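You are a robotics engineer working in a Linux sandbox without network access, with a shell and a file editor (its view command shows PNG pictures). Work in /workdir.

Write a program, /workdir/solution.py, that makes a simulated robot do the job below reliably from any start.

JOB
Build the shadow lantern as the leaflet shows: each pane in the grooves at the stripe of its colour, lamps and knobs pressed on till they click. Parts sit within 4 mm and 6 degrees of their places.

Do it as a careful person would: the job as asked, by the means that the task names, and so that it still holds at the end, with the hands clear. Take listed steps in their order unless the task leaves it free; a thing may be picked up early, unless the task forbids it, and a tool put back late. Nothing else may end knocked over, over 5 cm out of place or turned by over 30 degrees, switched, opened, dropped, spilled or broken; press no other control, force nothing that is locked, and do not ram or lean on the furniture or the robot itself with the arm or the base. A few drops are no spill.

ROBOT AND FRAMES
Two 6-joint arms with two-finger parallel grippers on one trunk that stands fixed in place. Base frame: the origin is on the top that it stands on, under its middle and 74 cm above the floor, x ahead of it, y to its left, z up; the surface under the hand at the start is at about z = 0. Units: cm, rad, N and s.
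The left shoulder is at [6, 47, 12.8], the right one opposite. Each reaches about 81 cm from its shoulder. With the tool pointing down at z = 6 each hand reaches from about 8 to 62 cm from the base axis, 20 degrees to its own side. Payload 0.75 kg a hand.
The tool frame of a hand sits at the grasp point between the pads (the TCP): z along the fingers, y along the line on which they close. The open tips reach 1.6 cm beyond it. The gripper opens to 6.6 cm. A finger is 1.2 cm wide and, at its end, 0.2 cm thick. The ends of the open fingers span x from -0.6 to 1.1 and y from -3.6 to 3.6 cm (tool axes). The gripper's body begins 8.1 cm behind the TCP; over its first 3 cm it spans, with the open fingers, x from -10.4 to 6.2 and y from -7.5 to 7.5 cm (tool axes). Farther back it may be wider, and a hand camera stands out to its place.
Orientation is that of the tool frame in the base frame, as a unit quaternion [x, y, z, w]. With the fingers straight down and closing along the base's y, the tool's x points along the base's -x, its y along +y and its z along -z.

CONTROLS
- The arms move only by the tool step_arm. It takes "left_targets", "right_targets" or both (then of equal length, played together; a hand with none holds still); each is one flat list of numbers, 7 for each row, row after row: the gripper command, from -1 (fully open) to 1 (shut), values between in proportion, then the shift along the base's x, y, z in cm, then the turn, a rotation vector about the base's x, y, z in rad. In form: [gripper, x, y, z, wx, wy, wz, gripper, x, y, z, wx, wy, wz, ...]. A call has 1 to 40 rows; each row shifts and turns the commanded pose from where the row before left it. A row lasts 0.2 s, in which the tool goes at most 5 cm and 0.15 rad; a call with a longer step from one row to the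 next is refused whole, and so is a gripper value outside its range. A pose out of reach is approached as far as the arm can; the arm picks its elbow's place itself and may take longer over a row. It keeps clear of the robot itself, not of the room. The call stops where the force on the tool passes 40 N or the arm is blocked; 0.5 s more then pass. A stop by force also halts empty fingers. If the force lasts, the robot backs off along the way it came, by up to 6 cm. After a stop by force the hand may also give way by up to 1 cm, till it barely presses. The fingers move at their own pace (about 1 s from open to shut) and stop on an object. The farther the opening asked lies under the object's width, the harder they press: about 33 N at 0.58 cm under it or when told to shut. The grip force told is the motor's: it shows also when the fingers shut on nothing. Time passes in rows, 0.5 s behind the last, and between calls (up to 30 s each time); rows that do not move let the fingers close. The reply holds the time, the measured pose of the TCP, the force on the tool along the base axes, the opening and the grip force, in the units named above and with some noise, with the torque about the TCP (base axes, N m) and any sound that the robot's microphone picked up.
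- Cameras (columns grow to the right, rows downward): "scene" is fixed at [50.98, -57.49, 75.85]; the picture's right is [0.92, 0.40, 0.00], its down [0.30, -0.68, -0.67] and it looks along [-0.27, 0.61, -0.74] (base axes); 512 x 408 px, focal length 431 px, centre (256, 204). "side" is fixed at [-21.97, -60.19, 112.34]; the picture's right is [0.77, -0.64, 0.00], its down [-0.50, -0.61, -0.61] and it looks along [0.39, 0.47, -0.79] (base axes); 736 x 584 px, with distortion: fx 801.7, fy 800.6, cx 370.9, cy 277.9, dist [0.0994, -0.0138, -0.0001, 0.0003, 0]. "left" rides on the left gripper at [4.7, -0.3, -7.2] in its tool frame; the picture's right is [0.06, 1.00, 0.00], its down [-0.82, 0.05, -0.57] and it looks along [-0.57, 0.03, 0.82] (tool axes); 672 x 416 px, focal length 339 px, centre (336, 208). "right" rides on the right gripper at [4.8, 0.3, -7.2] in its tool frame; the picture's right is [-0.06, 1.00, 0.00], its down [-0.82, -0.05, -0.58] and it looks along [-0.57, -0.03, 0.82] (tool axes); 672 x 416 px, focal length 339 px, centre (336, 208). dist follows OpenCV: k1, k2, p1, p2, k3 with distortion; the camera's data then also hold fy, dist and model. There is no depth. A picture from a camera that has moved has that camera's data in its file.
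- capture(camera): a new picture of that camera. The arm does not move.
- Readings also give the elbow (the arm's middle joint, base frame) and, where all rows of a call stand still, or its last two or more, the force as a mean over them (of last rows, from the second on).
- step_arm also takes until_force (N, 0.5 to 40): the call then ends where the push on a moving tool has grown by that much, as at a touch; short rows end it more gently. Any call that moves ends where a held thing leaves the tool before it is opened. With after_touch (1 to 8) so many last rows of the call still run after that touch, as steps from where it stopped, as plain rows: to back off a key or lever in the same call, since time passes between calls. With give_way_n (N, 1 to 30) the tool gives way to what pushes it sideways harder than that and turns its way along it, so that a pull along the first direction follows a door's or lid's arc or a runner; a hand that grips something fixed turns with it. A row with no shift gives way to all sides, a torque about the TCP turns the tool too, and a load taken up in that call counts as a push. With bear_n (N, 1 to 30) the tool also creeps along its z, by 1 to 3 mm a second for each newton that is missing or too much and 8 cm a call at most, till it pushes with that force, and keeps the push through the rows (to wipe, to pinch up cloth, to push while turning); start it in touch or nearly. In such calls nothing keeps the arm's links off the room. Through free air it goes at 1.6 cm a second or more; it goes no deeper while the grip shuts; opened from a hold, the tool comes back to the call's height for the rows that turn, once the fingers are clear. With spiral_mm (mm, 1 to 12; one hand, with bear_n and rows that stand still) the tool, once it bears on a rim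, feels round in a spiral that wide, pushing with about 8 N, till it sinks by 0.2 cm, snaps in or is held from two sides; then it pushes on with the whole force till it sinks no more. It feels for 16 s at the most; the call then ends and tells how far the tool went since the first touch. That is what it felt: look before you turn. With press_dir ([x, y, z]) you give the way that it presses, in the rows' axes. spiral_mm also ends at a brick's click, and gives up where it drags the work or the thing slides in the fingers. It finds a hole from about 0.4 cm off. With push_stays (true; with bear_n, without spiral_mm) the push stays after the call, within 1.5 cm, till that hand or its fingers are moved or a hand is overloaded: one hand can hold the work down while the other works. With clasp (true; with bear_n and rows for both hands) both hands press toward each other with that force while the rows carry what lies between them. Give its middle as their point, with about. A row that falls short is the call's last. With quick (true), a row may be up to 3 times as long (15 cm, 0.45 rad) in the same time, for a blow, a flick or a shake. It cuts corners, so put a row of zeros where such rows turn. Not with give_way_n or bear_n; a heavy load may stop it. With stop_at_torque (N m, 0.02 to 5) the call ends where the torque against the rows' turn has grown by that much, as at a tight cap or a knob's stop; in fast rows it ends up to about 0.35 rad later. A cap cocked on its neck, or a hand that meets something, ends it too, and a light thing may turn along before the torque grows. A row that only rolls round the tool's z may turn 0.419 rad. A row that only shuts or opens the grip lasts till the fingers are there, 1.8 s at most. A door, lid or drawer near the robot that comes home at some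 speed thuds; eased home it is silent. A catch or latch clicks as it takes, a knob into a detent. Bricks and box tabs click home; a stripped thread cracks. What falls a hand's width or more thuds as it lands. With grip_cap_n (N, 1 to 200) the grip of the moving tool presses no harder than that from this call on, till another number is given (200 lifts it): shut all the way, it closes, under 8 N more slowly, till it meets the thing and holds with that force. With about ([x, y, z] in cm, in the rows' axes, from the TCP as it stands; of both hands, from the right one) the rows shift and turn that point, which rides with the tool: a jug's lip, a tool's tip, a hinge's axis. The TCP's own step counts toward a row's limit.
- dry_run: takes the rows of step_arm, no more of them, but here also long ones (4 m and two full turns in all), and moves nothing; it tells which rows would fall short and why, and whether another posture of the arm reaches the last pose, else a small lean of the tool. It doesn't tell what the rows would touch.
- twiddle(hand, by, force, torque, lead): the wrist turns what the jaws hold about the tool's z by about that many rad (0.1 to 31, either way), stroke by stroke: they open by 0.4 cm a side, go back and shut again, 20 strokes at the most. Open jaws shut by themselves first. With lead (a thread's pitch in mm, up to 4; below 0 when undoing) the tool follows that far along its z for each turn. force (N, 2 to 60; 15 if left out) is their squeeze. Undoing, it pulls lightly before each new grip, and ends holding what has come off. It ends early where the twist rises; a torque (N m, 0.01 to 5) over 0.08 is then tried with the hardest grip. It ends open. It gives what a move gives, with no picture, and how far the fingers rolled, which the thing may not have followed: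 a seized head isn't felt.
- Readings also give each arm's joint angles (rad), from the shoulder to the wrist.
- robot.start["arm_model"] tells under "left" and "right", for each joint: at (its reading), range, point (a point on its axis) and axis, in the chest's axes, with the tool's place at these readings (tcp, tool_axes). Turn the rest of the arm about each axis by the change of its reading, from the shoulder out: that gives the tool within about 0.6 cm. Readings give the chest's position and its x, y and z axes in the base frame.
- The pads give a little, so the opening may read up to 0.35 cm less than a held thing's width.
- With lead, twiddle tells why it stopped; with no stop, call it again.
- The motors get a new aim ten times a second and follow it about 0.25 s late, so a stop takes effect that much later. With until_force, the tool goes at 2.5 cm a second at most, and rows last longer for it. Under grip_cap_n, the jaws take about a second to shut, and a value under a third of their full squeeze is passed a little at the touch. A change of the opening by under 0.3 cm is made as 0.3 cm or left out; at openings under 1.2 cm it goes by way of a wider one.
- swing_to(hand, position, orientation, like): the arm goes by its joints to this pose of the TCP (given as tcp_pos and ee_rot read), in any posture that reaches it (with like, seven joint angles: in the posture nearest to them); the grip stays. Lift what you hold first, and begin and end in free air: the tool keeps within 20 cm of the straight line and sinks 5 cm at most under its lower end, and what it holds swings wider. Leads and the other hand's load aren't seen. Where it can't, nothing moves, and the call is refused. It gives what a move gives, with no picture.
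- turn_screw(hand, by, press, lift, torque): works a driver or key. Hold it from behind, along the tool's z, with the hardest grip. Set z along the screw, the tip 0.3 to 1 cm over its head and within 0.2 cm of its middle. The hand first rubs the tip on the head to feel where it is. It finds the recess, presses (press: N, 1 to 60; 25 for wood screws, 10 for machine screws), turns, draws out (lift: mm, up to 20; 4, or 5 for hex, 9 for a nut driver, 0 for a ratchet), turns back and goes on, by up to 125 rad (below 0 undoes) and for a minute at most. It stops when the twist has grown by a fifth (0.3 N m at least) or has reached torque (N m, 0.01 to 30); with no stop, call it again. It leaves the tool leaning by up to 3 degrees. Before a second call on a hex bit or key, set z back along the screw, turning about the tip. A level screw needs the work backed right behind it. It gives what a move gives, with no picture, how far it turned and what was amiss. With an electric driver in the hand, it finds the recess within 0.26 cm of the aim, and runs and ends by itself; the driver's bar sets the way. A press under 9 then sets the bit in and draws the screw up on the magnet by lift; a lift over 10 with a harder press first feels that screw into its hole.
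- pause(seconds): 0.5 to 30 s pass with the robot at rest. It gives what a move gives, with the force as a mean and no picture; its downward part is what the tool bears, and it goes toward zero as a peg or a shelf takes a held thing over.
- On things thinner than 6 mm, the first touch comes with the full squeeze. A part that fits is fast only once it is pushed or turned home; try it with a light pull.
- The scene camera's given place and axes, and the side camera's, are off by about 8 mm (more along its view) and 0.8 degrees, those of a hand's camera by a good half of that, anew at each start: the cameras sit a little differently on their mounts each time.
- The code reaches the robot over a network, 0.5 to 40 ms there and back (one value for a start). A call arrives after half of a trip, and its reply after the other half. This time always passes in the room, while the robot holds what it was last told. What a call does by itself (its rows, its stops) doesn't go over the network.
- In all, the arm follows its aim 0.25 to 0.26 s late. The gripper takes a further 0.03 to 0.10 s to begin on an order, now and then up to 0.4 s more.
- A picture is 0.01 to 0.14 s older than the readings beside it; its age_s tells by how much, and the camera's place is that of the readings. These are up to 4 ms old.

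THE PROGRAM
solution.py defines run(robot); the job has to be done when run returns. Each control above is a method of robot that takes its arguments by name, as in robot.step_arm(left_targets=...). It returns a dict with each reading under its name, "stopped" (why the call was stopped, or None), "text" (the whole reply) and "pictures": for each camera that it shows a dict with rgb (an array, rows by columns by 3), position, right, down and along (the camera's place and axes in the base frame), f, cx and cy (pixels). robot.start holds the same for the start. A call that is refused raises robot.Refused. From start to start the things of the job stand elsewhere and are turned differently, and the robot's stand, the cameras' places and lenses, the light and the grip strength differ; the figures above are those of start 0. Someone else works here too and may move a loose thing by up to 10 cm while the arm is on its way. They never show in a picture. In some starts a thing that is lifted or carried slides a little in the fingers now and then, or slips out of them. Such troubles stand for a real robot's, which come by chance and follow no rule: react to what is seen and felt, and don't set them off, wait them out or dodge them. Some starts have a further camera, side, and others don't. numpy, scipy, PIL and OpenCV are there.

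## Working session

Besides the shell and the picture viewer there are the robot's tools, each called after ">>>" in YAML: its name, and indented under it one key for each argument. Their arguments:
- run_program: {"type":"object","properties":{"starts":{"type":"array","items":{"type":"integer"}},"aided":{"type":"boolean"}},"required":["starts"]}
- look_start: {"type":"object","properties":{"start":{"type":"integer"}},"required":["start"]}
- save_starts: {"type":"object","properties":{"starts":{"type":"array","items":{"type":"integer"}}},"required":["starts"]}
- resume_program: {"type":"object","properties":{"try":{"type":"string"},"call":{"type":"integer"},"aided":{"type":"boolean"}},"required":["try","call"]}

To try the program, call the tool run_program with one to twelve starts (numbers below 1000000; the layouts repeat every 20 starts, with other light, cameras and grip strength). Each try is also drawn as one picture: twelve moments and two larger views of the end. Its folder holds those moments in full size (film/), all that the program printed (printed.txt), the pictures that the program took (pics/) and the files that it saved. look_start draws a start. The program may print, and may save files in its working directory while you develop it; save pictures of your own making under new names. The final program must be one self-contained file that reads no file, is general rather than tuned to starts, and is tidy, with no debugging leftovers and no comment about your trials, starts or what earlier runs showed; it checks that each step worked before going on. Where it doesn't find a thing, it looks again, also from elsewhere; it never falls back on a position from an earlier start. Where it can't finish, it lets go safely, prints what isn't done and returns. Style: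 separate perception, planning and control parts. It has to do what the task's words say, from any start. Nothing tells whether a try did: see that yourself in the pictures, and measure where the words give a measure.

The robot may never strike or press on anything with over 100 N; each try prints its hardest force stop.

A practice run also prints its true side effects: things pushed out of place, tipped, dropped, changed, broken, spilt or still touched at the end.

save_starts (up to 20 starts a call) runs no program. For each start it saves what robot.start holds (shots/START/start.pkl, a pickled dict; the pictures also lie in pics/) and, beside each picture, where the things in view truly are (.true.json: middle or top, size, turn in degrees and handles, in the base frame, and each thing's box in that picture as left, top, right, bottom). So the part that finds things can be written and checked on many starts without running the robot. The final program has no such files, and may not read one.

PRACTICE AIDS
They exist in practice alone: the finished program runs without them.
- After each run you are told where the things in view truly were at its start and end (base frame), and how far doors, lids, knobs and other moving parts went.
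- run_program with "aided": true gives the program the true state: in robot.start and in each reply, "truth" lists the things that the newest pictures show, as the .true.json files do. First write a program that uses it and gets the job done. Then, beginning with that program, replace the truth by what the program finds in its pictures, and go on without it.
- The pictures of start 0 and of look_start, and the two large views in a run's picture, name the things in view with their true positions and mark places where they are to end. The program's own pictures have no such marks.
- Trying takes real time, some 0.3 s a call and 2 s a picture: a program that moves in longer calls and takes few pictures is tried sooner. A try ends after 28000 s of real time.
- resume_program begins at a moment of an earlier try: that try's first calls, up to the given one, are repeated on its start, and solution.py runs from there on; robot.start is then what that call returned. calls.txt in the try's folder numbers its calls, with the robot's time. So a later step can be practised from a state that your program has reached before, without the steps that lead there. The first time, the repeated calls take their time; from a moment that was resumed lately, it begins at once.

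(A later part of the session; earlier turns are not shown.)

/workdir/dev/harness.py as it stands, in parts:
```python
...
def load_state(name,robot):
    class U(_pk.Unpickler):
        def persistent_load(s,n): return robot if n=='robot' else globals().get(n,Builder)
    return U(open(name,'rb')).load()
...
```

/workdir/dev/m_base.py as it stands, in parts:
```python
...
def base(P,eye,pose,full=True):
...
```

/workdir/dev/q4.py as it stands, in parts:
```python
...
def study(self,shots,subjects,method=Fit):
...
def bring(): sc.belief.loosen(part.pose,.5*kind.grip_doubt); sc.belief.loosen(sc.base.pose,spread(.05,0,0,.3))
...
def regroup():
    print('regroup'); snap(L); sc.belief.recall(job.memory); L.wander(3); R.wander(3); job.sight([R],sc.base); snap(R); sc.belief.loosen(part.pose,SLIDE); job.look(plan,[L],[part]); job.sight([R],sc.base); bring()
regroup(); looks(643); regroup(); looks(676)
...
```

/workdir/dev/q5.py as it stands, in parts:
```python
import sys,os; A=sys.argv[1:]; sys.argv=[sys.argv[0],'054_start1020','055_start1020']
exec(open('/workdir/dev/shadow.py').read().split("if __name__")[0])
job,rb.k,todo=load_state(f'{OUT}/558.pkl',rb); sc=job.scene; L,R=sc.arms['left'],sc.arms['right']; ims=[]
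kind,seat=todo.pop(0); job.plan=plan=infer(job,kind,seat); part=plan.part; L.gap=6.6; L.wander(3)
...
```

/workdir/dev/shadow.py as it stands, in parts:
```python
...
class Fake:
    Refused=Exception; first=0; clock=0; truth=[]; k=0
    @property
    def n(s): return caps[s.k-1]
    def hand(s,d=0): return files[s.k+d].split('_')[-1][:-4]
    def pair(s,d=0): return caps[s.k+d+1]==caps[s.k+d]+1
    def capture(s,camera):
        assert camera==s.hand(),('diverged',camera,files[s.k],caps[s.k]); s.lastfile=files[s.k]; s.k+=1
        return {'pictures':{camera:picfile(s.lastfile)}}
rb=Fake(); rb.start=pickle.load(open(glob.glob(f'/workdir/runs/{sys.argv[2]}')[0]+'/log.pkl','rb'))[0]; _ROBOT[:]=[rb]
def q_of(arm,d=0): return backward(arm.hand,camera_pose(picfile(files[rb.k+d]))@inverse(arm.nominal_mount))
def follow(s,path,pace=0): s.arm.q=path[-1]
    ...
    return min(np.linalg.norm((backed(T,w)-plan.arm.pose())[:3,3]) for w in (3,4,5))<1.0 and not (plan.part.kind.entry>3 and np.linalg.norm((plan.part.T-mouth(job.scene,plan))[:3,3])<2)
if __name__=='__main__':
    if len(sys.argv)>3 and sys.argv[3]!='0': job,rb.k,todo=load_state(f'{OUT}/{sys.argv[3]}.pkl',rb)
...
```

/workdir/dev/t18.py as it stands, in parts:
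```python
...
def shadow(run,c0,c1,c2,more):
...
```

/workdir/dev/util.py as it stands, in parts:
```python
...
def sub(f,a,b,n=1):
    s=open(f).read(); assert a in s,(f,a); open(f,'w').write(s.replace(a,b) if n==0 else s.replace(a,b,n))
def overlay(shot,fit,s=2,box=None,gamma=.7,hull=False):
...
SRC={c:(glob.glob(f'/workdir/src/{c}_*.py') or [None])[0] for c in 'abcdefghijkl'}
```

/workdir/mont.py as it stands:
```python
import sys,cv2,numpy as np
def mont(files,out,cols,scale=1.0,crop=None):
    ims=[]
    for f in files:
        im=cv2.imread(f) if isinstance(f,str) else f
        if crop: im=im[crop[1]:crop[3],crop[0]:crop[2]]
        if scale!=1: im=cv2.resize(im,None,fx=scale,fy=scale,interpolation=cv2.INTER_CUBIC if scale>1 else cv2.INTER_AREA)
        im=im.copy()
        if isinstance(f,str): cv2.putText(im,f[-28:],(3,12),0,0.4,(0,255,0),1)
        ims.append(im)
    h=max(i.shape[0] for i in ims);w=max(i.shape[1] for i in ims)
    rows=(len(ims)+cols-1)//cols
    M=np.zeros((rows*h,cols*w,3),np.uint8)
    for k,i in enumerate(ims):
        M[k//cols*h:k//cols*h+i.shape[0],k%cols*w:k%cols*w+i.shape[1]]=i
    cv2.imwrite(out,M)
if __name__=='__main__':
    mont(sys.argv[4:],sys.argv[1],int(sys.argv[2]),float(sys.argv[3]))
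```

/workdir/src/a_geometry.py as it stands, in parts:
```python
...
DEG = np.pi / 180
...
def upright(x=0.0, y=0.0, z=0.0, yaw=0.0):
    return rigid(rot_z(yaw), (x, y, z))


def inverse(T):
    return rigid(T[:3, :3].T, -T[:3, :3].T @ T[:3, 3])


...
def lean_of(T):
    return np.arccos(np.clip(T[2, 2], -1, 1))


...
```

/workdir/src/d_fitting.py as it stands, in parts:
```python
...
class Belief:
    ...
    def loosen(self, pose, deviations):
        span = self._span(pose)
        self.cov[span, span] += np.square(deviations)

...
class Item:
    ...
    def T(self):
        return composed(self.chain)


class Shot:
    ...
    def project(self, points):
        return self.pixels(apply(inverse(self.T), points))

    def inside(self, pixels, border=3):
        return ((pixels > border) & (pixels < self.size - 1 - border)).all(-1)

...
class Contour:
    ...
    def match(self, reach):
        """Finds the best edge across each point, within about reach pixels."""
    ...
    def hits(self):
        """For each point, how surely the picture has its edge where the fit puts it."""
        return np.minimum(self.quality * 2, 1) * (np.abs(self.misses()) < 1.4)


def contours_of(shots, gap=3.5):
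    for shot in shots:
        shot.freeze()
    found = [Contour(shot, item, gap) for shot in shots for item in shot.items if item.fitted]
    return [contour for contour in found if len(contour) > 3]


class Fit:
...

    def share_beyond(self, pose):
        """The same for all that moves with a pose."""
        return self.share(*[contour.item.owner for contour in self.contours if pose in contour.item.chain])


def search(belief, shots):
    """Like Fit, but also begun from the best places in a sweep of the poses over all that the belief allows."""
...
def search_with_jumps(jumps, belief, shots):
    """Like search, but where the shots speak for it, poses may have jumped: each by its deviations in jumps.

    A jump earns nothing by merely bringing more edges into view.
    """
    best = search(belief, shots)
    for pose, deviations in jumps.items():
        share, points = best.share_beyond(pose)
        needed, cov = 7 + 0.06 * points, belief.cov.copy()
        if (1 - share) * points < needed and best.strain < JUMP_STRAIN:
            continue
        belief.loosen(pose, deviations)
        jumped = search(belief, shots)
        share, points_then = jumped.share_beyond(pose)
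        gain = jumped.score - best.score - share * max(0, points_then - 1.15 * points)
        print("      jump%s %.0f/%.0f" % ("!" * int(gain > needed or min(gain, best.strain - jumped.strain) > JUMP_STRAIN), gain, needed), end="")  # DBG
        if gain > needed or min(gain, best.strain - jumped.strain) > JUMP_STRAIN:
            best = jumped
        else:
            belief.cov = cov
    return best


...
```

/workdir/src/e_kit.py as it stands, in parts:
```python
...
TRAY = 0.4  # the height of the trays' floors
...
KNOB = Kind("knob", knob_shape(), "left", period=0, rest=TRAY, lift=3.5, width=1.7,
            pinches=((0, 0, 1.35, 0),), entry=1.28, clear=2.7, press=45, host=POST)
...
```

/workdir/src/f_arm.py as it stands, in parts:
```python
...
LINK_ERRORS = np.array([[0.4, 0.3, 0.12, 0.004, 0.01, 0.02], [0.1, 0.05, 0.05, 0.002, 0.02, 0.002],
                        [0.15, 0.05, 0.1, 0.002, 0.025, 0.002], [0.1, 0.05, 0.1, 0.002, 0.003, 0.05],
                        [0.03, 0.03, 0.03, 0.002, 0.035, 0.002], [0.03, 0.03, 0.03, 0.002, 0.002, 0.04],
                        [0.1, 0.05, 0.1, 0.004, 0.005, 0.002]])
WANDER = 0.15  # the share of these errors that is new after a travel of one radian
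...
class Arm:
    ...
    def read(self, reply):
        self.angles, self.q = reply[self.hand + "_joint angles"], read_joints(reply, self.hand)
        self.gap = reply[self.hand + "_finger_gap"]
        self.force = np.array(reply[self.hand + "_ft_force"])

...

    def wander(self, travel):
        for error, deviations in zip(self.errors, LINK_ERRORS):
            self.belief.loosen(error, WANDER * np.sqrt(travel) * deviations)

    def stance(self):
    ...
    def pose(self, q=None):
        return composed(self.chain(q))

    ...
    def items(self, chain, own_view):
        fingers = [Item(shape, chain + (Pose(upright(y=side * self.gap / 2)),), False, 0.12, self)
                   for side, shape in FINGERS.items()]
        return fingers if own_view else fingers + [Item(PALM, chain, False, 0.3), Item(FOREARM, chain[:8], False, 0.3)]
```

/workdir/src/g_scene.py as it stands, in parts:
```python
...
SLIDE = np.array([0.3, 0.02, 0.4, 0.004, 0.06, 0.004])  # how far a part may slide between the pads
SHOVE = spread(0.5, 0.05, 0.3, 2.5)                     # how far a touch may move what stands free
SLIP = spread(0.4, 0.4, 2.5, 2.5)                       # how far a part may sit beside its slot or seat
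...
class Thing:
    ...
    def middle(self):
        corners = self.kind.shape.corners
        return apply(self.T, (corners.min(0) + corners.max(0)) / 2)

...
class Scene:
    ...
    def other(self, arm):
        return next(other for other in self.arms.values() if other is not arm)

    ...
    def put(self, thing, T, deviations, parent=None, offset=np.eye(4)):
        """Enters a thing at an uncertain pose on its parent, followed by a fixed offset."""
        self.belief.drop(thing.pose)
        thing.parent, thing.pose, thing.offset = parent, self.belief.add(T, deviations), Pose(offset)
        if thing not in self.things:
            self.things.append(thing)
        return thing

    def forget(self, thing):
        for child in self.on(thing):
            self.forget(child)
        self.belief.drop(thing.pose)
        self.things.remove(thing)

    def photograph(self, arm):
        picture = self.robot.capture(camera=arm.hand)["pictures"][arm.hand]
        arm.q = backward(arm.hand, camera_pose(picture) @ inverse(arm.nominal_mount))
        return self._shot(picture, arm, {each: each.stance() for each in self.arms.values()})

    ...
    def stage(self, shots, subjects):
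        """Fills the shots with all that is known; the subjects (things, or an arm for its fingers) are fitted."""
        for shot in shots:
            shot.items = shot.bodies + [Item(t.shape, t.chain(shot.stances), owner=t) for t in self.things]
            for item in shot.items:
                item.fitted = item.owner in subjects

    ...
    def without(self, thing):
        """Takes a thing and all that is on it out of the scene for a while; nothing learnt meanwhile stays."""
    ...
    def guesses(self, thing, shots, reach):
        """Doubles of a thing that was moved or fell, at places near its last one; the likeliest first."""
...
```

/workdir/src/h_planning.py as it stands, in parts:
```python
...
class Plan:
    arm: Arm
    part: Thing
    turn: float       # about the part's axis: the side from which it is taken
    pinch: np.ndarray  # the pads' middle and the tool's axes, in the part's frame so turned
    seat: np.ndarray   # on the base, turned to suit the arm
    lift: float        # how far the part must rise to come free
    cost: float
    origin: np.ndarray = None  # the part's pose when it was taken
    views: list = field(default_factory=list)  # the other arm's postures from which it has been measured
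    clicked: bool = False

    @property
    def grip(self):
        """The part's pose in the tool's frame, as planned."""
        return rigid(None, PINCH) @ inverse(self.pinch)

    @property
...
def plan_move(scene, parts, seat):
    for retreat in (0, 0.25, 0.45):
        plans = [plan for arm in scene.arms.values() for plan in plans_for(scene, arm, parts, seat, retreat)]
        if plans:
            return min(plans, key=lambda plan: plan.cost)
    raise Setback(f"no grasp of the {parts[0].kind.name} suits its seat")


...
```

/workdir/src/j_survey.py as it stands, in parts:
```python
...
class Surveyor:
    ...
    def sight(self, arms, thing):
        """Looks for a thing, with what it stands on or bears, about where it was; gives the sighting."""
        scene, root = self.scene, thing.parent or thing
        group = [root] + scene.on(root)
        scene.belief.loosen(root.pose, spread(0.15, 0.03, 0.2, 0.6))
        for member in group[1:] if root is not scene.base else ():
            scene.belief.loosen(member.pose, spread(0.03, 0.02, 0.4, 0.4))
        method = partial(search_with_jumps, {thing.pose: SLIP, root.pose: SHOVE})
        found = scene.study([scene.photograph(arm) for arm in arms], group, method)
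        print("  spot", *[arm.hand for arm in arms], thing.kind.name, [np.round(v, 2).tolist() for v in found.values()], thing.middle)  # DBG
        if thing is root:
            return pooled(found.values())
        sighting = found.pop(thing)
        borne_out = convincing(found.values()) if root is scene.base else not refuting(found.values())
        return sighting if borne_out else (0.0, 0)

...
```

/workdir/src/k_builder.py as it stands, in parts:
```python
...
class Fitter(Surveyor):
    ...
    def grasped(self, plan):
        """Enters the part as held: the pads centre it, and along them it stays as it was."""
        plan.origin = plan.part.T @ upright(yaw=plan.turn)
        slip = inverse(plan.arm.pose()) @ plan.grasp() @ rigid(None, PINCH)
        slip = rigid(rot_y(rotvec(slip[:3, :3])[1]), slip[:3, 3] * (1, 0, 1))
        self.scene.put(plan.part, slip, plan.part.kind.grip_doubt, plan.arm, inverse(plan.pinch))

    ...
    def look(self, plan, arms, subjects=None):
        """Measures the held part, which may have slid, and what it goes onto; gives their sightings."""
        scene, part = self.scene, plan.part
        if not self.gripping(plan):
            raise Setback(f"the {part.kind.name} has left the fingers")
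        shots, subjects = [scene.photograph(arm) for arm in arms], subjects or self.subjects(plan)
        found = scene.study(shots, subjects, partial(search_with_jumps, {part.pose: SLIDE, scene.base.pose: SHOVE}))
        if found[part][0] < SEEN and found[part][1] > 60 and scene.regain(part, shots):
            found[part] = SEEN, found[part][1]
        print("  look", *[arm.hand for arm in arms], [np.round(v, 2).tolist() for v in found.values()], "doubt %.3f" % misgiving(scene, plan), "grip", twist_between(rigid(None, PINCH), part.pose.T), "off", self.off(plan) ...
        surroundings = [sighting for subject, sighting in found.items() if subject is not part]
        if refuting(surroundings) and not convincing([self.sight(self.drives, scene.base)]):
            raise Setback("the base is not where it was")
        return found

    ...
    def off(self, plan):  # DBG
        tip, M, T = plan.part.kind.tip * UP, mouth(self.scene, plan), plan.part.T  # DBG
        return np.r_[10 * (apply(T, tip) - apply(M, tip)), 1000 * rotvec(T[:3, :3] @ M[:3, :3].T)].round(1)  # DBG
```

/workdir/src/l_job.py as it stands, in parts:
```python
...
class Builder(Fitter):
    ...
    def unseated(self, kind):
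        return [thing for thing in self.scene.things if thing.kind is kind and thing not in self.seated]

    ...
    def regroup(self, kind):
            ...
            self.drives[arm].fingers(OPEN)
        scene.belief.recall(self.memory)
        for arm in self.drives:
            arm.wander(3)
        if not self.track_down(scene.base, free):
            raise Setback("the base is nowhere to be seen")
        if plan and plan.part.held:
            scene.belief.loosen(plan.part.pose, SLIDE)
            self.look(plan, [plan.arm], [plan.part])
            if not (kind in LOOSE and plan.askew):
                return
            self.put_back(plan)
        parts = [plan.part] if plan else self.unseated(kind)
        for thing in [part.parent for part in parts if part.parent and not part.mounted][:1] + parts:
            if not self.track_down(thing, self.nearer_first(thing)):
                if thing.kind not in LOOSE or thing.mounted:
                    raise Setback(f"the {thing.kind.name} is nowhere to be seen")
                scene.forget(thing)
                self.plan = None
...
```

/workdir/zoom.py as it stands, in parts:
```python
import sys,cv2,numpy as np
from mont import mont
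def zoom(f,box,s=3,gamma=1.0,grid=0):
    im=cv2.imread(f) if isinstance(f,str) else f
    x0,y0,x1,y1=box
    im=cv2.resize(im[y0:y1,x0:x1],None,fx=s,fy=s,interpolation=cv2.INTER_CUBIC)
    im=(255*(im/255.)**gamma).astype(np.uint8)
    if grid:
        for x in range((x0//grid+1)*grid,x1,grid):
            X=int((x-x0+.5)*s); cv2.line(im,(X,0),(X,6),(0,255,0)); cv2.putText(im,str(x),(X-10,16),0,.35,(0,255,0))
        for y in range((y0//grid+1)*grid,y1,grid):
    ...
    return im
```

```bash
cd /workdir; cat > /tmp/pa.py <<'EOF'
from util import *
d,f,g,j,k=(SRC[c] for c in 'dfgjk')
sub(d,'''    def share_beyond(self, pose):
        """The same for all that moves with a pose."""
        return self.share(*[contour.item.owner for contour in self.contours if pose in contour.item.chain])
''','''    def share_beyond(self, poses):
        """The same for all that moves with these poses."""
        return self.share(*[contour.item.owner for contour in self.contours if set(poses) & set(contour.item.chain)])
''')
sub(d,'''poses may have jumped: each by its deviations in jumps.''','''there may have been jumps: each maps poses to their deviations.''')
sub(d,'''    for pose, deviations in jumps.items():
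        share, points = best.share_beyond(pose)
''','''    for jump in jumps:
        share, points = best.share_beyond(jump)
''')
sub(d,'''        belief.loosen(pose, deviations)
        jumped = search(belief, shots)
        share, points_then = jumped.share_beyond(pose)
''','''        for pose, deviations in jump.items():
            belief.loosen(pose, deviations)
        jumped = search(belief, shots)
        share, points_then = jumped.share_beyond(jump)
''')
sub(f,'''    def wander(self, travel):
        for error, deviations in zip(self.errors, LINK_ERRORS):
            self.belief.loosen(error, WANDER * np.sqrt(travel) * deviations)
''','''    def doubts(self, travel):
        """How far each link's error may change over a travel of so many radians."""
        return dict(zip(self.errors, WANDER * np.sqrt(travel) * LINK_ERRORS))

    def wander(self, travel):
        for error, deviations in self.doubts(travel).items():
            self.belief.loosen(error, deviations)
''')
sub(j,'''partial(search_with_jumps, {thing.pose: SLIP, root.pose: SHOVE})''','''partial(search_with_jumps, [{thing.pose: SLIP}] * (thing is not root) + [{root.pose: SHOVE}])''')
sub(k,'''        found = scene.study(shots, subjects, partial(search_with_jumps, {part.pose: SLIDE, scene.base.pose: SHOVE}))
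''','''        astray = plan.arm.doubts(3) if scene.other(plan.arm) in arms else {}
        jumps = [{part.pose: SLIDE, **astray}, {scene.base.pose: SHOVE}]
        found = scene.study(shots, subjects, partial(search_with_jumps, jumps))
''')
EOF
dev/p /tmp/pa.py; grep -n "search_with_jumps\|share_beyond" src/*.py dev/*.py | cut -c1-160; time dev/p dev/q4.py 526 625 | cut -c1-260
```

```text
src/d_fitting.py:284:    def share_beyond(self, poses):
src/d_fitting.py:331:def search_with_jumps(jumps, belief, shots):
src/d_fitting.py:338:        share, points = best.share_beyond(jump)
src/d_fitting.py:345:        share, points_then = jumped.share_beyond(jump)
src/j_survey.py:71:        method = partial(search_with_jumps, [{thing.pose: SLIP}] * (thing is not root) + [{root.pose: SHOVE}])
src/k_builder.py:104:        found = scene.study(shots, subjects, partial(search_with_jumps, jumps))
dev/t11.py:5:def search_with_jumps(jumps, belief, shots):
dev/t12.py:4:swj0=search_with_jumps; LOG=[]
dev/t12.py:28:        robot.k=call; search_with_jumps=swj0
dev/t12.py:34:                job,plan=load_state(f'/tmp/t12_{os.getpid()}.pkl',robot); robot.k=k; search_with_jumps=swj(d); LOG.clear()
top frame left tilt 10 miss 0.38 [ 0.    0.   13.47] call 531
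  spot left top frame [[0.94, 180.0]] [24.366 12.836  1.603]
      jump 3/50      jump 1/45      jump -0/44  spot right base [[0.96, 116.0], [1.0, 27.0], [0.85, 19.0], [1.0, 81.0], [0.59, 30.0], [1.0, 4.0], [0.5, 4.0], [0.85, 56.0], [0.0, 0.0], [0.0, 0.0], [0.78, 116.0], [0.6, 147.0], [0.68, 26.0], [0.28, 87.0]] [31.11 
      jump 2/9  look left [[0.93, 101.0], [0.0, 0.0], [0.64, 30.0], [0.0, 0.0], [0.0, 0.0], [0.0, 0.0]] doubt 0.240 grip [ 0.039  0.016  0.129 -0.009  0.014 -0.006] off [-4.1 -3.9 21.5  3.6 -3.7 -5.9]
  look left [[0.89, 101.0], [0.0, 0.0], [0.89, 9.0], [0.0, 0.0], [0.0, 0.0], [0.0, 0.0]] doubt 0.232 grip [ 0.032  0.016  0.135 -0.009  0.014 -0.006] off [-1.2 -2.1  4.1  9.5 -5.  -6.8]
      jump! 37/22  look right [[0.84, 254.0], [0.0, 0.0], [0.91, 70.0], [0.97, 54.0], [0.62, 19.0], [0.0, 0.0]] doubt 0.054 grip [ 0.129  0.017  0.179 -0.008  0.017 -0.006] off [ 2.2  0.3  1.5 17.6 -1.3  6.6]
      jump 6/20      jump 7/25  look right [[0.75, 222.0], [0.0, 0.0], [0.79, 68.0], [0.77, 104.0], [0.95, 94.0], [0.83, 28.0]] doubt 0.037 grip [ 0.156  0.017  0.183 -0.008  0.016 -0.006] off [ 2.4  0.7  1.5 18.5 -2.3  2.5]
      jump 13/27  look left right [[0.83, 329.0]] doubt 0.053 grip [ 0.084  0.016  0.117 -0.008  0.009 -0.004] off [ 0.6  1.5 -7.6  1.1  0.7  4.4]
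      jump 8/32      jump 2/67      jump 3/32      jump 0/65  spot left right top frame [[0.0, 0.0], [1.0, 4.0], [0.99, 91.0], [0.73, 59.0], [0.0, 0.0], [0.87, 15.0], [0.52, 35.0], [0.81, 162.0], [0.0, 0.0], [0.0, 0.0], [0.74, 42.0], [0.85, 87.0], [1.0, 72.0],
  confirm [  0.67 416.  ] [ 0.069  0.01  -0.041 -0.001  0.002 -0.005]
  == done 558 [31.093 -4.463 13.672] base [31.177 -4.413 -0.146] 170.85
knob left tilt 30 miss 0.81 [-4.91  4.91 14.22] call 562
  spot left knob [[0.83, 53.0]] [24.395 25.965  1.621]
      jump 2/47      jump 3/43  spot right base [[0.98, 116.0], [0.8, 5.0], [0.82, 5.0], [1.0, 62.0], [0.82, 17.0], [0.75, 4.0], [0.0, 0.0], [0.84, 31.0], [0.0, 0.0], [0.0, 0.0], [0.77, 97.0], [0.56, 123.0], [0.56, 9.0], [0.36, 59.0], [0.68, 134.0]] [31.15  -4
569  look left [[0.96, 33.0], [0.0, 0.0], [1.0, 8.0]] doubt 0.226 grip [-0.01   0.003  0.096 -0.    -0.003  0.   ] off [ 1.8  6.6 12.  14.4  9.7  7.1]
571  look left [[0.99, 33.0], [0.0, 0.0], [0.0, 0.0]] doubt 0.232 grip [-0.01   0.005  0.1    0.    -0.005 -0.   ] off [ 2.5  6.9  1.3 17.2  8.   8.6]
573      jump 2/22  look right [[0.95, 19.0], [0.99, 97.0], [0.86, 146.0]] doubt 0.137 grip [-0.01   0.005  0.101  0.    -0.005 -0.   ] off [ 2.9  7.   1.5 15.4 11.   9.2]
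575      jump 4/11  look right [[0.73, 12.0], [0.0, 0.0], [0.83, 74.0]] doubt 0.063 grip [-0.009  0.005  0.097  0.    -0.004 -0.   ] off [ 2.6  8.2  0.9 18.4 11.9  9.6]
577      jump 5/13  look right [[0.94, 17.0], [0.0, 5.0], [0.92, 97.0]] doubt 0.055 grip [-0.009  0.005  0.099  0.001 -0.004 -0.   ] off [ 2.5  8.2  0.7 19.6 13.2  9.8]
597      jump 7/10      jump 5/13      jump 6/10      jump -2/13  look left right [[0.77, 51.0], [0.01, 9.0], [0.78, 99.0]] doubt 0.105 grip [-0.007  0.007  0.102  0.001 -0.005 -0.   ] off [ 3.3  7.9  1.1 18.1  9.   4.6]
605  look left [[0.99, 33.0], [0.0, 0.0], [0.0, 0.0]] doubt 0.381 grip [-0.009  0.01   0.109  0.001 -0.007 -0.001] off [ 3.2  6.   0.8 13.9  9.1  3. ]
607  look right [[0.74, 23.0], [0.0, 0.0], [0.88, 55.0]] doubt 0.267 grip [-0.012  0.01   0.115  0.001 -0.004 -0.001] off [ 3.   6.4  0.7 17.4 11.6  2.2]
609  look right [[0.89, 27.0], [0.0, 0.0], [0.97, 66.0]] doubt 0.130 grip [-0.012  0.01   0.115  0.002 -0.002 -0.001] off [ 2.9  6.2  1.5 17.1 14.1  3.2]
611  look right [[0.95, 22.0], [0.0, 0.0], [0.87, 65.0]] doubt 0.079 grip [-0.013  0.01   0.115  0.002  0.001 -0.001] off [ 3.5  7.4  1.6 20.7 14.6  3.4]
620      jump 9/10  look left right [[0.73, 57.0], [0.0, 0.0], [0.86, 73.0]] doubt 0.052 grip [-0.025  0.009  0.135  0.002 -0.003 -0.001] off [ 3.5  1.5  6.4 -5.7 14.5  1.1]
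regroup
      jump 1/56      jump -0/56  spot right base [[1.0, 156.0], [0.94, 16.0], [0.0, 0.0], [0.64, 110.0], [0.18, 6.0], [1.0, 8.0], [0.0, 0.0], [0.85, 73.0], [0.0, 0.0], [0.0, 0.0], [0.95, 109.0], [0.86, 73.0], [0.75, 16.0], [0.9, 19.0], [0.79, 231.0]] [31.152 -
  look left [[0.97, 33.0]] doubt 0.655 grip [ 0.02   0.009  0.047  0.001 -0.018 -0.001] off [-158.   297.    78.3    5.9    7.5   99.9]
      jump 1/47      jump 5/43  spot right base [[0.97, 115.0], [1.0, 5.0], [1.0, 5.0], [1.0, 62.0], [0.8, 15.0], [0.75, 4.0], [0.0, 0.0], [0.85, 31.0], [0.0, 0.0], [0.0, 0.0], [0.8, 96.0], [0.68, 124.0], [0.56, 9.0], [0.28, 58.0], [0.7, 135.0]] [31.127 -4.412
633  look left [[0.99, 34.0], [0.0, 0.0], [1.0, 5.0]] doubt 0.327 grip [ 0.015  0.006  0.047  0.001 -0.026 -0.001] off [ 2.   8.1  9.1 15.2 11.1 -2.6]
635  look left [[0.99, 34.0], [0.0, 0.0], [0.0, 0.0]] doubt 0.333 grip [ 0.02   0.007  0.04   0.    -0.029 -0.   ] off [ 0.7  6.6  3.9 10.3  2.2  1. ]
637      jump 8/14  look right [[0.92, 26.0], [1.0, 14.0], [0.72, 108.0]] doubt 0.237 grip [ 0.018  0.007  0.043  0.    -0.027 -0.   ] off [ 0.8  7.2  4.2 10.6  4.4 -1. ]
640  look right [[0.87, 15.0], [0.0, 0.0], [0.69, 18.0]] doubt 0.090 grip [ 0.024  0.007  0.032  0.    -0.029 -0.   ] off [-0.2 11.6  2.9 19.2  8.8  2.5]
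643      jump 0/8  look right [[0.58, 24.0], [1.0, 18.0], [0.97, 117.0]] doubt 0.080 grip [ 0.024  0.007  0.032  0.    -0.028 -0.   ] off [-0.2 11.7  3.  21.   9.7  2. ]
regroup
      jump 0/56      jump -1/56  spot right base [[1.0, 155.0], [0.94, 17.0], [0.0, 0.0], [1.0, 109.0], [0.17, 6.0], [1.0, 8.0], [0.0, 0.0], [0.89, 72.0], [0.0, 0.0], [0.0, 0.0], [0.96, 113.0], [0.82, 72.0], [0.8, 15.0], [0.74, 19.0], [0.83, 235.0]] [31.146 -4
  look left [[0.89, 31.0]] doubt 0.657 grip [-0.334  0.009 -0.403 -0.001 -0.081  0.   ] off [-155.2  302.6   87.9  -44.5  -28.1  104. ]
      jump 2/47      jump 2/43      jump 2/36  spot right base [[0.97, 117.0], [1.0, 6.0], [1.0, 6.0], [1.0, 62.0], [0.81, 16.0], [0.0, 0.0], [0.0, 0.0], [0.84, 32.0], [0.0, 0.0], [0.0, 0.0], [0.81, 96.0], [0.53, 123.0], [0.67, 9.0], [0.35, 60.0], [0.7, 137.0]
672  look left [[0.87, 31.0], [0.0, 0.0], [1.0, 10.0]] doubt 0.224 grip [-0.32   0.01  -0.426 -0.001 -0.103  0.   ] off [  3.4   5.7  11.8 -52.4 -21.   -0.1]
674  look left [[0.9, 30.0], [0.0, 0.0], [1.0, 8.0]] doubt 0.199 grip [-0.312  0.01  -0.439 -0.001 -0.113  0.   ] off [ -1.3   3.2   9.9 -20.    2.2   2.5]
676      jump -0/13  look right [[0.92, 17.0], [0.93, 35.0], [0.7, 73.0]] doubt 0.094 grip [-0.309  0.01  -0.445 -0.001 -0.113  0.   ] off [ -1.7   4.4  11.2 -20.9   1.6   4. ]
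real	0m26.092s
user	0m25.607s
sys	0m0.540s
```

```bash
cd /workdir; cat > /tmp/pa.py <<'EOF'
from util import *
j=SRC['j']
sub(j,'''        method = partial(search_with_jumps, [{thing.pose: SLIP}] * (thing is not root) + [{root.pose: SHOVE}])
        found = scene.study([scene.photograph(arm) for arm in arms], group, method)
''','''        jumps = [{root.pose: SHOVE}] if thing is root else [{thing.pose: SLIP}, {root.pose: SHOVE}]
        found = scene.study([scene.photograph(arm) for arm in arms], group, partial(search_with_jumps, jumps))
''')
s=open('dev/q4.py').read()
s=s.replace("job.look(plan,[L],[part]); job.sight([R],sc.base); bring()","k=rb.k; job.look(plan,[L],[part]); rb.k=k; print('HOLDER',job.sight([L],sc.base),job.off(plan)); job.sight([R],sc.base); bring()")
open('dev/q7.py','w').write(s)
EOF
dev/p /tmp/pa.py; time dev/p dev/q7.py 558 625 | cut -c1-360
```

```text
knob left tilt 30 miss 0.94 [-4.91  4.91 14.22] call 562
  spot left knob [[0.82, 53.0]] [24.425 25.902  1.618]
      jump 3/47      jump 5/43      jump 6/43  spot right base [[0.98, 116.0], [0.8, 5.0], [0.6, 5.0], [1.0, 61.0], [0.75, 16.0], [0.75, 4.0], [0.0, 0.0], [0.77, 31.0], [0.0, 0.0], [0.0, 0.0], [0.77, 97.0], [0.56, 123.0], [0.44, 9.0], [0.34, 59.0], [0.64, 137.0]] [31.074 -4.178  1.856]
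569  look left [[0.96, 33.0], [0.0, 0.0], [0.71, 16.0]] doubt 0.214 grip [-0.01   0.003  0.096 -0.    -0.003  0.   ] off [-0.6 -0.8 13.5  7.3  7.3  2.3]
571  look left [[0.99, 33.0], [0.0, 0.0], [0.44, 6.0]] doubt 0.220 grip [-0.01   0.005  0.1    0.    -0.005 -0.   ] off [ 0.1 -0.5  2.9 10.1  5.6  3.7]
573      jump 1/21  look right [[0.69, 21.0], [0.99, 97.0], [0.85, 144.0]] doubt 0.079 grip [-0.003  0.005  0.086  0.    -0.007 -0.   ] off [-0.7  2.2  6.1  6.9  6.   6.2]
575  look right [[0.54, 13.0], [0.0, 0.0], [0.85, 71.0]] doubt 0.079 grip [-0.003  0.005  0.086  0.    -0.007 -0.   ] off [-0.7  2.1  6.1  6.8  6.1  5.6]
577  look right [[0.79, 19.0], [0.0, 5.0], [0.92, 94.0]] doubt 0.063 grip [-0.001  0.005  0.081  0.    -0.007 -0.   ] off [-0.9  2.6  6.1  6.8  5.2  5.5]
597      jump -0/14      jump -0/13  look left right [[0.87, 52.0], [0.0, 7.0], [0.79, 102.0]] doubt 0.062 grip [-0.     0.006  0.091  0.001 -0.007 -0.   ] off [-0.   2.9  6.3  7.4  0.3  1.6]
605  look left [[0.99, 33.0], [0.0, 0.0], [0.84, 7.0]] doubt 0.216 grip [-0.007  0.009  0.104  0.001 -0.009 -0.001] off [-0.   1.   5.9  3.3  0.8  0.3]
607  look right [[0.69, 26.0], [0.0, 0.0], [0.87, 54.0]] doubt 0.065 grip [-0.008  0.009  0.107  0.001 -0.006 -0.   ] off [-0.4  2.1  3.6 12.1  3.8 -1.2]
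609      jump! 12/9  look right [[0.81, 27.0], [0.0, 0.0], [0.99, 67.0]] doubt 0.341 grip [-0.008  0.01   0.105  0.001  0.012 -0.001] off [ 1.9  3.6  3.5 30.9  7.4  2.8]
611  look right [[0.95, 19.0], [0.0, 0.0], [0.88, 64.0]] doubt 0.084 grip [ 0.147  0.011  0.024  0.001  0.017 -0.001] off [ 3.4  7.6  2.2 41.4  9.1  5.4]
620      jump 4/10  look left right [[0.74, 57.0], [0.0, 0.0], [0.89, 73.0]] doubt 0.055 grip [-0.01   0.012  0.105  0.002 -0.004 -0.001] off [ 3.5  1.5  7.   2.2 10.1  5.1]
regroup
      jump 0/56      jump -1/56  spot right base [[1.0, 156.0], [0.94, 16.0], [0.0, 0.0], [0.85, 110.0], [0.21, 5.0], [1.0, 8.0], [0.0, 0.0], [0.85, 73.0], [0.0, 0.0], [0.0, 0.0], [0.94, 109.0], [0.87, 71.0], [0.69, 16.0], [0.89, 19.0], [0.8, 231.0]] [31.075 -4.275  1.852]
  look left [[0.97, 33.0]] doubt 0.648 grip [ 0.023  0.009  0.041  0.001 -0.021 -0.   ] off [-157.7  291.1   79.7   -5.1    4.3   97.2]
      jump 3/19      jump -0/18  spot left base [[1.0, 101.0], [0.0, 0.0], [0.0, 0.0], [0.0, 0.0], [0.0, 0.0], [1.0, 4.0], [0.0, 0.0], [0.78, 23.0], [0.0, 0.0], [0.0, 0.0], [0.5, 8.0], [0.0, 0.0], [0.0, 0.0], [0.0, 0.0], [0.73, 58.0]] [31.182 -4.488  1.844]
HOLDER (np.float64(0.8718209739812871), np.float64(194.0)) [-158.9  297.6   79.9    6.1    0.1  101.1]
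      jump -0/47      jump -0/43  spot right base [[0.97, 115.0], [1.0, 5.0], [0.92, 5.0], [1.0, 62.0], [0.8, 15.0], [0.75, 4.0], [0.0, 0.0], [0.88, 31.0], [0.0, 0.0], [0.0, 0.0], [0.79, 97.0], [0.69, 124.0], [0.56, 9.0], [0.27, 60.0], [0.71, 135.0]] [31.168 -4.417  1.845]
633  look left [[0.99, 34.0], [0.0, 0.0], [0.86, 7.0]] doubt 0.245 grip [ 0.018  0.006  0.042  0.001 -0.028 -0.001] off [ 2.1  7.3 10.7 17.4  2.2 -0.2]
635  look left [[0.99, 34.0], [0.0, 0.0], [0.0, 0.0]] doubt 0.252 grip [ 0.022  0.007  0.036  0.    -0.03  -0.   ] off [ 0.8  5.8  5.5 12.8 -6.6  3.1]
637      jump 5/14  look right [[0.88, 26.0], [1.0, 14.0], [0.73, 106.0]] doubt 0.199 grip [ 0.02   0.007  0.04   0.    -0.029 -0.   ] off [ 1.   6.4  4.4 14.8 -3.4  0.3]
640      jump 1/8  look right [[0.93, 14.0], [0.0, 0.0], [0.47, 17.0]] doubt 0.191 grip [ 0.02   0.007  0.041  0.    -0.028 -0.   ] off [ 0.9  6.5  4.4 15.8 -3.3  0.3]
643  look right [[0.65, 23.0], [1.0, 16.0], [0.98, 115.0]] doubt 0.123 grip [ 0.018  0.007  0.043  0.    -0.027 -0.   ] off [ 1.   6.7  4.1 18.2 -2.   1. ]
regroup
      jump 1/56      jump 0/55  spot right base [[1.0, 155.0], [0.88, 17.0], [0.0, 0.0], [1.0, 109.0], [0.17, 6.0], [1.0, 8.0], [0.0, 0.0], [0.87, 72.0], [0.0, 0.0], [0.0, 0.0], [0.97, 107.0], [0.8, 70.0], [0.75, 16.0], [0.74, 19.0], [0.83, 232.0]] [31.071 -4.279  1.852]
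  look left [[0.89, 31.0]] doubt 0.649 grip [-0.338  0.008 -0.395 -0.001 -0.079  0.   ] off [-154.9  296.7   89.2  -50.4  -28.6  101.2]
  spot left base [[0.99, 119.0], [0.0, 0.0], [0.0, 0.0], [0.0, 0.0], [0.0, 0.0], [0.0, 0.0], [0.0, 0.0], [1.0, 4.0], [0.0, 0.0], [0.0, 0.0], [0.5, 6.0], [0.0, 0.0], [0.0, 0.0], [0.86, 33.0], [0.73, 45.0]] [31.179 -4.479  1.846]
HOLDER (np.float64(0.9000768939366087), np.float64(207.0)) [-156.1  302.9   89.3  -39.5  -33.1  105.8]
      jump -2/47      jump 0/43      jump -1/35  spot right base [[0.97, 117.0], [1.0, 5.0], [1.0, 6.0], [1.0, 62.0], [0.82, 17.0], [0.0, 0.0], [0.0, 0.0], [0.87, 30.0], [0.0, 0.0], [0.0, 0.0], [0.84, 92.0], [0.53, 124.0], [0.67, 9.0], [0.36, 59.0], [0.71, 135.0]] [31.218 -4.393  1.846]
672  look left [[0.87, 31.0], [0.0, 0.0], [1.0, 10.0]] doubt 0.178 grip [-0.323  0.01  -0.421 -0.001 -0.102  0.001] off [  3.3   5.5  11.7 -44.4 -26.7   3.9]
674  look left [[0.9, 30.0], [0.0, 0.0], [1.0, 8.0]] doubt 0.173 grip [-0.314  0.01  -0.435 -0.001 -0.111  0.001] off [ -1.3   3.    9.9 -12.5  -3.5   7.4]
676      jump 1/13  look right [[0.86, 17.0], [0.94, 35.0], [0.7, 73.0]] doubt 0.087 grip [-0.307  0.01  -0.448 -0.001 -0.114  0.001] off [ -1.8   4.3  11.5 -15.3  -5.4   7.8]
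real	0m18.289s
user	0m17.875s
sys	0m0.475s
```

```bash
cd /workdir; cat > /tmp/pa.py <<'EOF'
from util import *
h,k,l=(SRC[c] for c in 'hkl')
sub(h,'''    origin: np.ndarray = None  # the part's pose when it was taken
''','''    taken: tuple = ()  # the arm's posture at the grasp, and the part's pose in the tool's frame just before
''')
sub(h,'''    @property
    def askew(self):
''','''    @property
    def origin(self):
        """The part's pose before it was taken, by all that is now known of the arm."""
        posture, place = self.taken
        return self.arm.pose(posture) @ place

    @property
    def askew(self):
''')
sub(k,'''        plan.origin = plan.part.T @ upright(yaw=plan.turn)
''','''        plan.taken = plan.arm.q, inverse(plan.arm.pose()) @ plan.part.T @ upright(yaw=plan.turn)
''')
sub(l,'''            self.look(plan, [plan.arm], [plan.part])
''','''            self.look(plan, [plan.arm], [plan.part])
            self.sight([plan.arm], scene.base)
''')
EOF
dev/p /tmp/pa.py; grep -n "origin" src/*.py | cut -c1-170; diff -r src src_old9 | grep -c '^[<>]'; cat runs/054_start1020/printed.txt | cut -c1-200 | head -30
```

```text
src/h_planning.py:149:    def origin(self):
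src/l_job.py:63:        if np.linalg.norm((part.T - plan.origin)[:2, 3]) < 2:
src/l_job.py:64:            scene.put(part, plan.origin, doubt)
src/l_job.py:79:            rise = max(rise if near else plan.origin[2, 3] + plan.lift - part.T[2, 3], 0.5)
src/l_job.py:90:        places = [plan.origin @ inverse(grip) for grip in (part.on_parent, plan.grip)]
src/l_job.py:98:        self.scene.put(part, plan.origin, spread(0.25, 0.1, 1, 3))
44
Setback: the knob is no longer seen in the fingers.
Setback: the knob does not click.
Setback: a straight move is beyond the left arm's reach.
Setback: a straight move is beyond the left arm's reach.
Setback: the knob is not where it was.
Setback: the fingers missed the knob.
Setback: the fingers missed the knob.
Setback: the fingers missed the knob.
Setback: the fingers missed the knob.
Setback: the fingers missed the knob.
Not finished: the knob could not be seated. Still to be seated: knob.
```

```bash
cd /workdir; time dev/p dev/q5.py | cut -c1-200
```

```text
knob left tilt 30 miss 0.94 [-4.91  4.91 14.22] call 562
      jump 3/9  spot left knob [[0.49, 30.0]] [24.398 25.968  1.624]
(np.float64(0.4868128230174383), np.float64(30.0))
      jump 1/9  spot left knob [[0.56, 31.0]] [24.614 26.087  1.628]
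(np.float64(0.5638591954785008), np.float64(31.0))
      jump 4/8  spot left knob [[0.49, 24.0]] [24.614 26.087  1.628]
(np.float64(0.4901972785592079), np.float64(24.0))
  spot left knob [[0.62, 21.0]] [24.881 26.194  1.632]
(np.float64(0.6190476190476191), np.float64(21.0))
    knob [25.2 26.2] [  0.73 118.  ]
    knob [22.8 21.4] [ 0.94 94.  ]
    knob [25.2 26.8] [  0.65 129.  ]
    knob [22.8 20.5] [ 0.54 97.  ]
[22.945 20.994  1.552] 1.0 [-0.01   0.007  1.   ]
    relocate knob [  0.87 121.  ] [23.089 20.852  1.222] 2
      jump 0/8  spot left knob [[0.11, 19.0]] [23.089 20.852  1.222]
(np.float64(0.10526315789473684), np.float64(19.0)) [-0.026  0.033  0.999]
      jump -0/8  spot left knob [[0.13, 24.0]] [23.089 20.852  1.222]
(np.float64(0.12530598851541677), np.float64(24.0)) [-0.026  0.033  0.999]
      jump -1/8  spot left knob [[0.2, 25.0]] [23.089 20.852  1.222]
(np.float64(0.2), np.float64(25.0)) [-0.026  0.033  0.999]
real	0m9.219s
user	0m8.902s
sys	0m0.342s
```

```bash
cd /workdir; cat dev/pv.py; dev/p dev/pv.py 054_start1020 905 945; python3 - <<'EOF'
import cv2
print(cv2.imread('/workdir/v/a.png').shape)
EOF
```

```text
from util import *
# pv.py RUN first last [scale cols]: the pictures taken between two calls
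d=glob.glob(f'/workdir/runs/{sys.argv[1]}')[0]; a,b=int(sys.argv[2]),int(sys.argv[3])
caps=[(int(l.split()[0]),float(l.split()[1])) for l in open(d+'/calls.txt') if 'capture' in l]
files=sorted((f for f in glob.glob(d+'/pics/*.png') if not os.path.basename(f).startswith('000_')),key=lambda f:int(os.path.basename(f).split('_')[0]))
files=files[len(files)-len(caps):]; ims=[]; s=float(sys.argv[4]) if len(sys.argv)>4 else .6
for (n,t),f in zip(caps,files):
    if a<=n<=b:
        im=cv2.resize(cv2.imread(f),None,fx=s,fy=s,interpolation=cv2.INTER_AREA); im=(255*(im/255.)**.75).astype(np.uint8)
        cv2.putText(im,f'{n} {t:.0f}s {os.path.basename(f)[:-4]}',(3,14),0,.5,(0,255,0),1); ims.append(im)
mont(ims,'v/a.png',int(sys.argv[5]) if len(sys.argv)>5 else 4); print(len(ims))
8
(500, 1612, 3)
```

View /workdir/v/a.png

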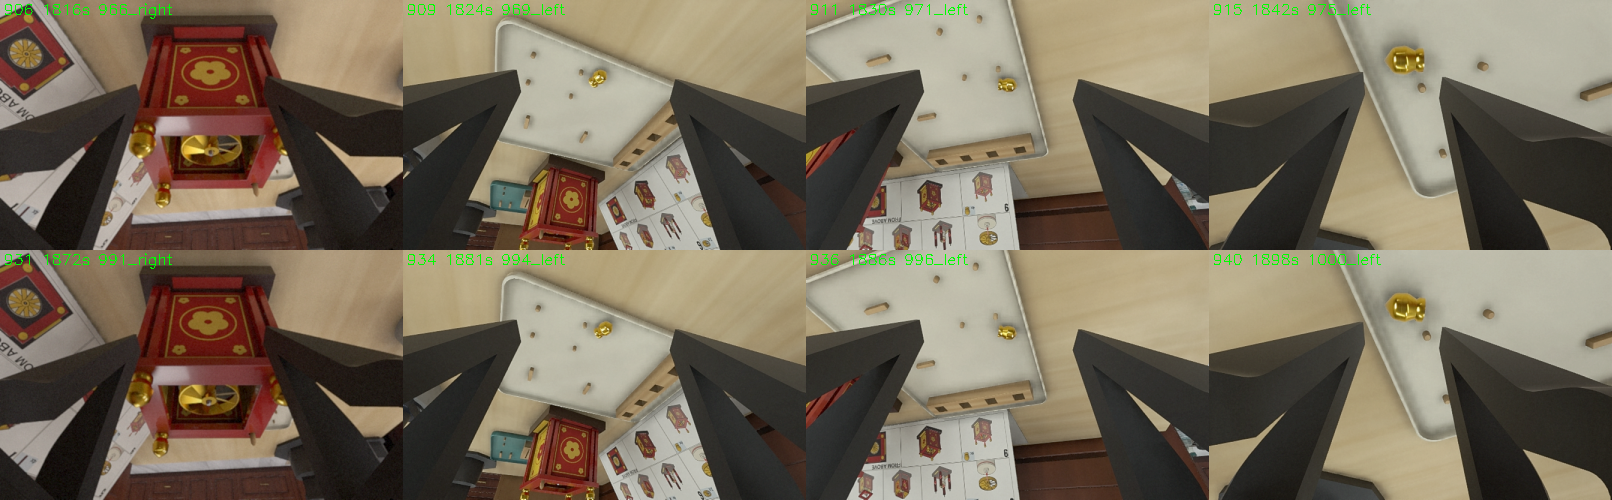

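```bash
cd /workdir; cat > dev/q8.py <<'EOF'
import sys,os; A=sys.argv[1:]; sys.argv=[sys.argv[0],'054_start1020','055_start1020']
exec(open('/workdir/dev/shadow.py').read().split("if __name__")[0])
job,rb.k,todo=load_state(f'{OUT}/558.pkl',rb); sc=job.scene; L,R=sc.arms['left'],sc.arms['right']
knobs=job.unseated(KNOB); part=min(knobs,key=lambda t:np.linalg.norm(t.middle[:2]-(24.4,26)))
for t in knobs:
    if t is not part: sc.forget(t)
import time
for seat in [todo[0][1],todo[3][1]]:
  row=[]
  for yaw in range(0,360,30):
    sc.put(part,upright(25,26.5,0,yaw*DEG),part.unrest,None,upright(z=TRAY)@KNOB.lying); t=time.time()
    try: p=plan_move(sc,[part],seat); row.append('%d:%s%d/%.1f'%(yaw,p.arm.hand[0],round(np.degrees(np.arccos(-p.pinch[2,2]))),p.cost))
    except Setback: row.append('%d:-'%yaw)
  print(seat[:2,3],*row)
EOF
time dev/p dev/q8.py | cut -c1-260
```

```text
[-4.91  4.91] 0:l55/6.9 30:l50/4.1 60:l50/4.3 90:l50/4.6 120:- 150:l55/7.2 180:l50/4.6 210:l50/4.3 240:l50/4.1 270:l50/4.0 300:l50/4.0 330:l55/6.8
[ 4.91 -4.91] 0:l60/4.7 30:l50/4.2 60:l50/4.4 90:l50/4.7 120:- 150:l60/5.7 180:l50/4.7 210:l50/4.4 240:l50/4.3 270:l50/4.2 300:l50/4.1 330:l60/4.7
real	0m36.321s
user	0m36.272s
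sys	0m0.040s
```

```bash
cd /workdir; cat > dev/q9.py <<'EOF'
import sys,os; A=sys.argv[1:]; sys.argv=[sys.argv[0],'054_start1020','055_start1020']
exec(open('/workdir/dev/shadow.py').read().split("if __name__")[0])
job,rb.k,todo=load_state(f'{OUT}/558.pkl',rb); sc=job.scene; L,R=sc.arms['left'],sc.arms['right']; ims=[]
knobs=job.unseated(KNOB); part=min(knobs,key=lambda t:np.linalg.norm(t.middle[:2]-(24.4,26)))
for t in knobs:
    if t is not part: sc.forget(t)
L.wander(3); L.gap=6.6
def show(shots,thing,tag):
    sc.stage(shots,[thing]); cs=contours_of(shots)
    for c in cs: c.match(1.5)
    for sh in shots:
        u=sh.project(thing.middle).astype(int); r=int(2.0*sh.focal/np.linalg.norm(sh.T[:3,3]-thing.middle))
        if not sh.inside(u,r): continue
        im=cv2.resize(overlay(sh,cs,4,(u[0]-r,u[1]-r,u[0]+r,u[1]+r)).copy(),(240,240)); cv2.putText(im,f'{tag} {np.degrees(lean_of(thing.T)):.0f}',(3,14),0,.5,(0,0,255),1); ims.append(im)
def shot(n,gap):
    rb.k=caps.index(n); L.gap=gap; return sc.photograph(L)
shots=[shot(909,6.6),shot(911,6.6),shot(915,3.3)]
sc.surveyed=False
for d in sc.guesses(part,shots,5)[:4]:
    with sc.without(part):
        sc.put(d,d.pose.T,part.unrest,None,d.offset.T); s=sc.study(shots,[d],search)[d]
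        per=[]
        for sh in shots:
            sc.stage([sh],[d]); cs=contours_of([sh]); [c.match(1.5) for c in cs]; per.append([(round(float(c.hits().mean()),2),len(c)) for c in cs])
        print(d.middle,np.degrees(lean_of(d.T)).round(),d.T[:3,2],np.round(s,2),per); show(shots,d,'%.2f'%s[0])
mont(ims,'v/a.png',3)
EOF
time dev/p dev/q9.py | cut -c1-260
```

```text
    knob [26.9 26.4] [  0.64 100.  ]
    knob [26.9 26.4] [  0.88 114.  ]
[26.819 26.506  1.049] 91.0 [ 0.33   0.944 -0.012] [  0.87 109.  ] [[(0.93, 29)], [(0.96, 25)], [(0.77, 51)]]
[26.87  26.347  1.356] 5.0 [ 0.004 -0.091  0.996] [  0.65 101.  ] [[(0.61, 31)], [(0.6, 30)], [(0.74, 40)]]
real	0m3.003s
user	0m2.707s
sys	0m0.310s
```

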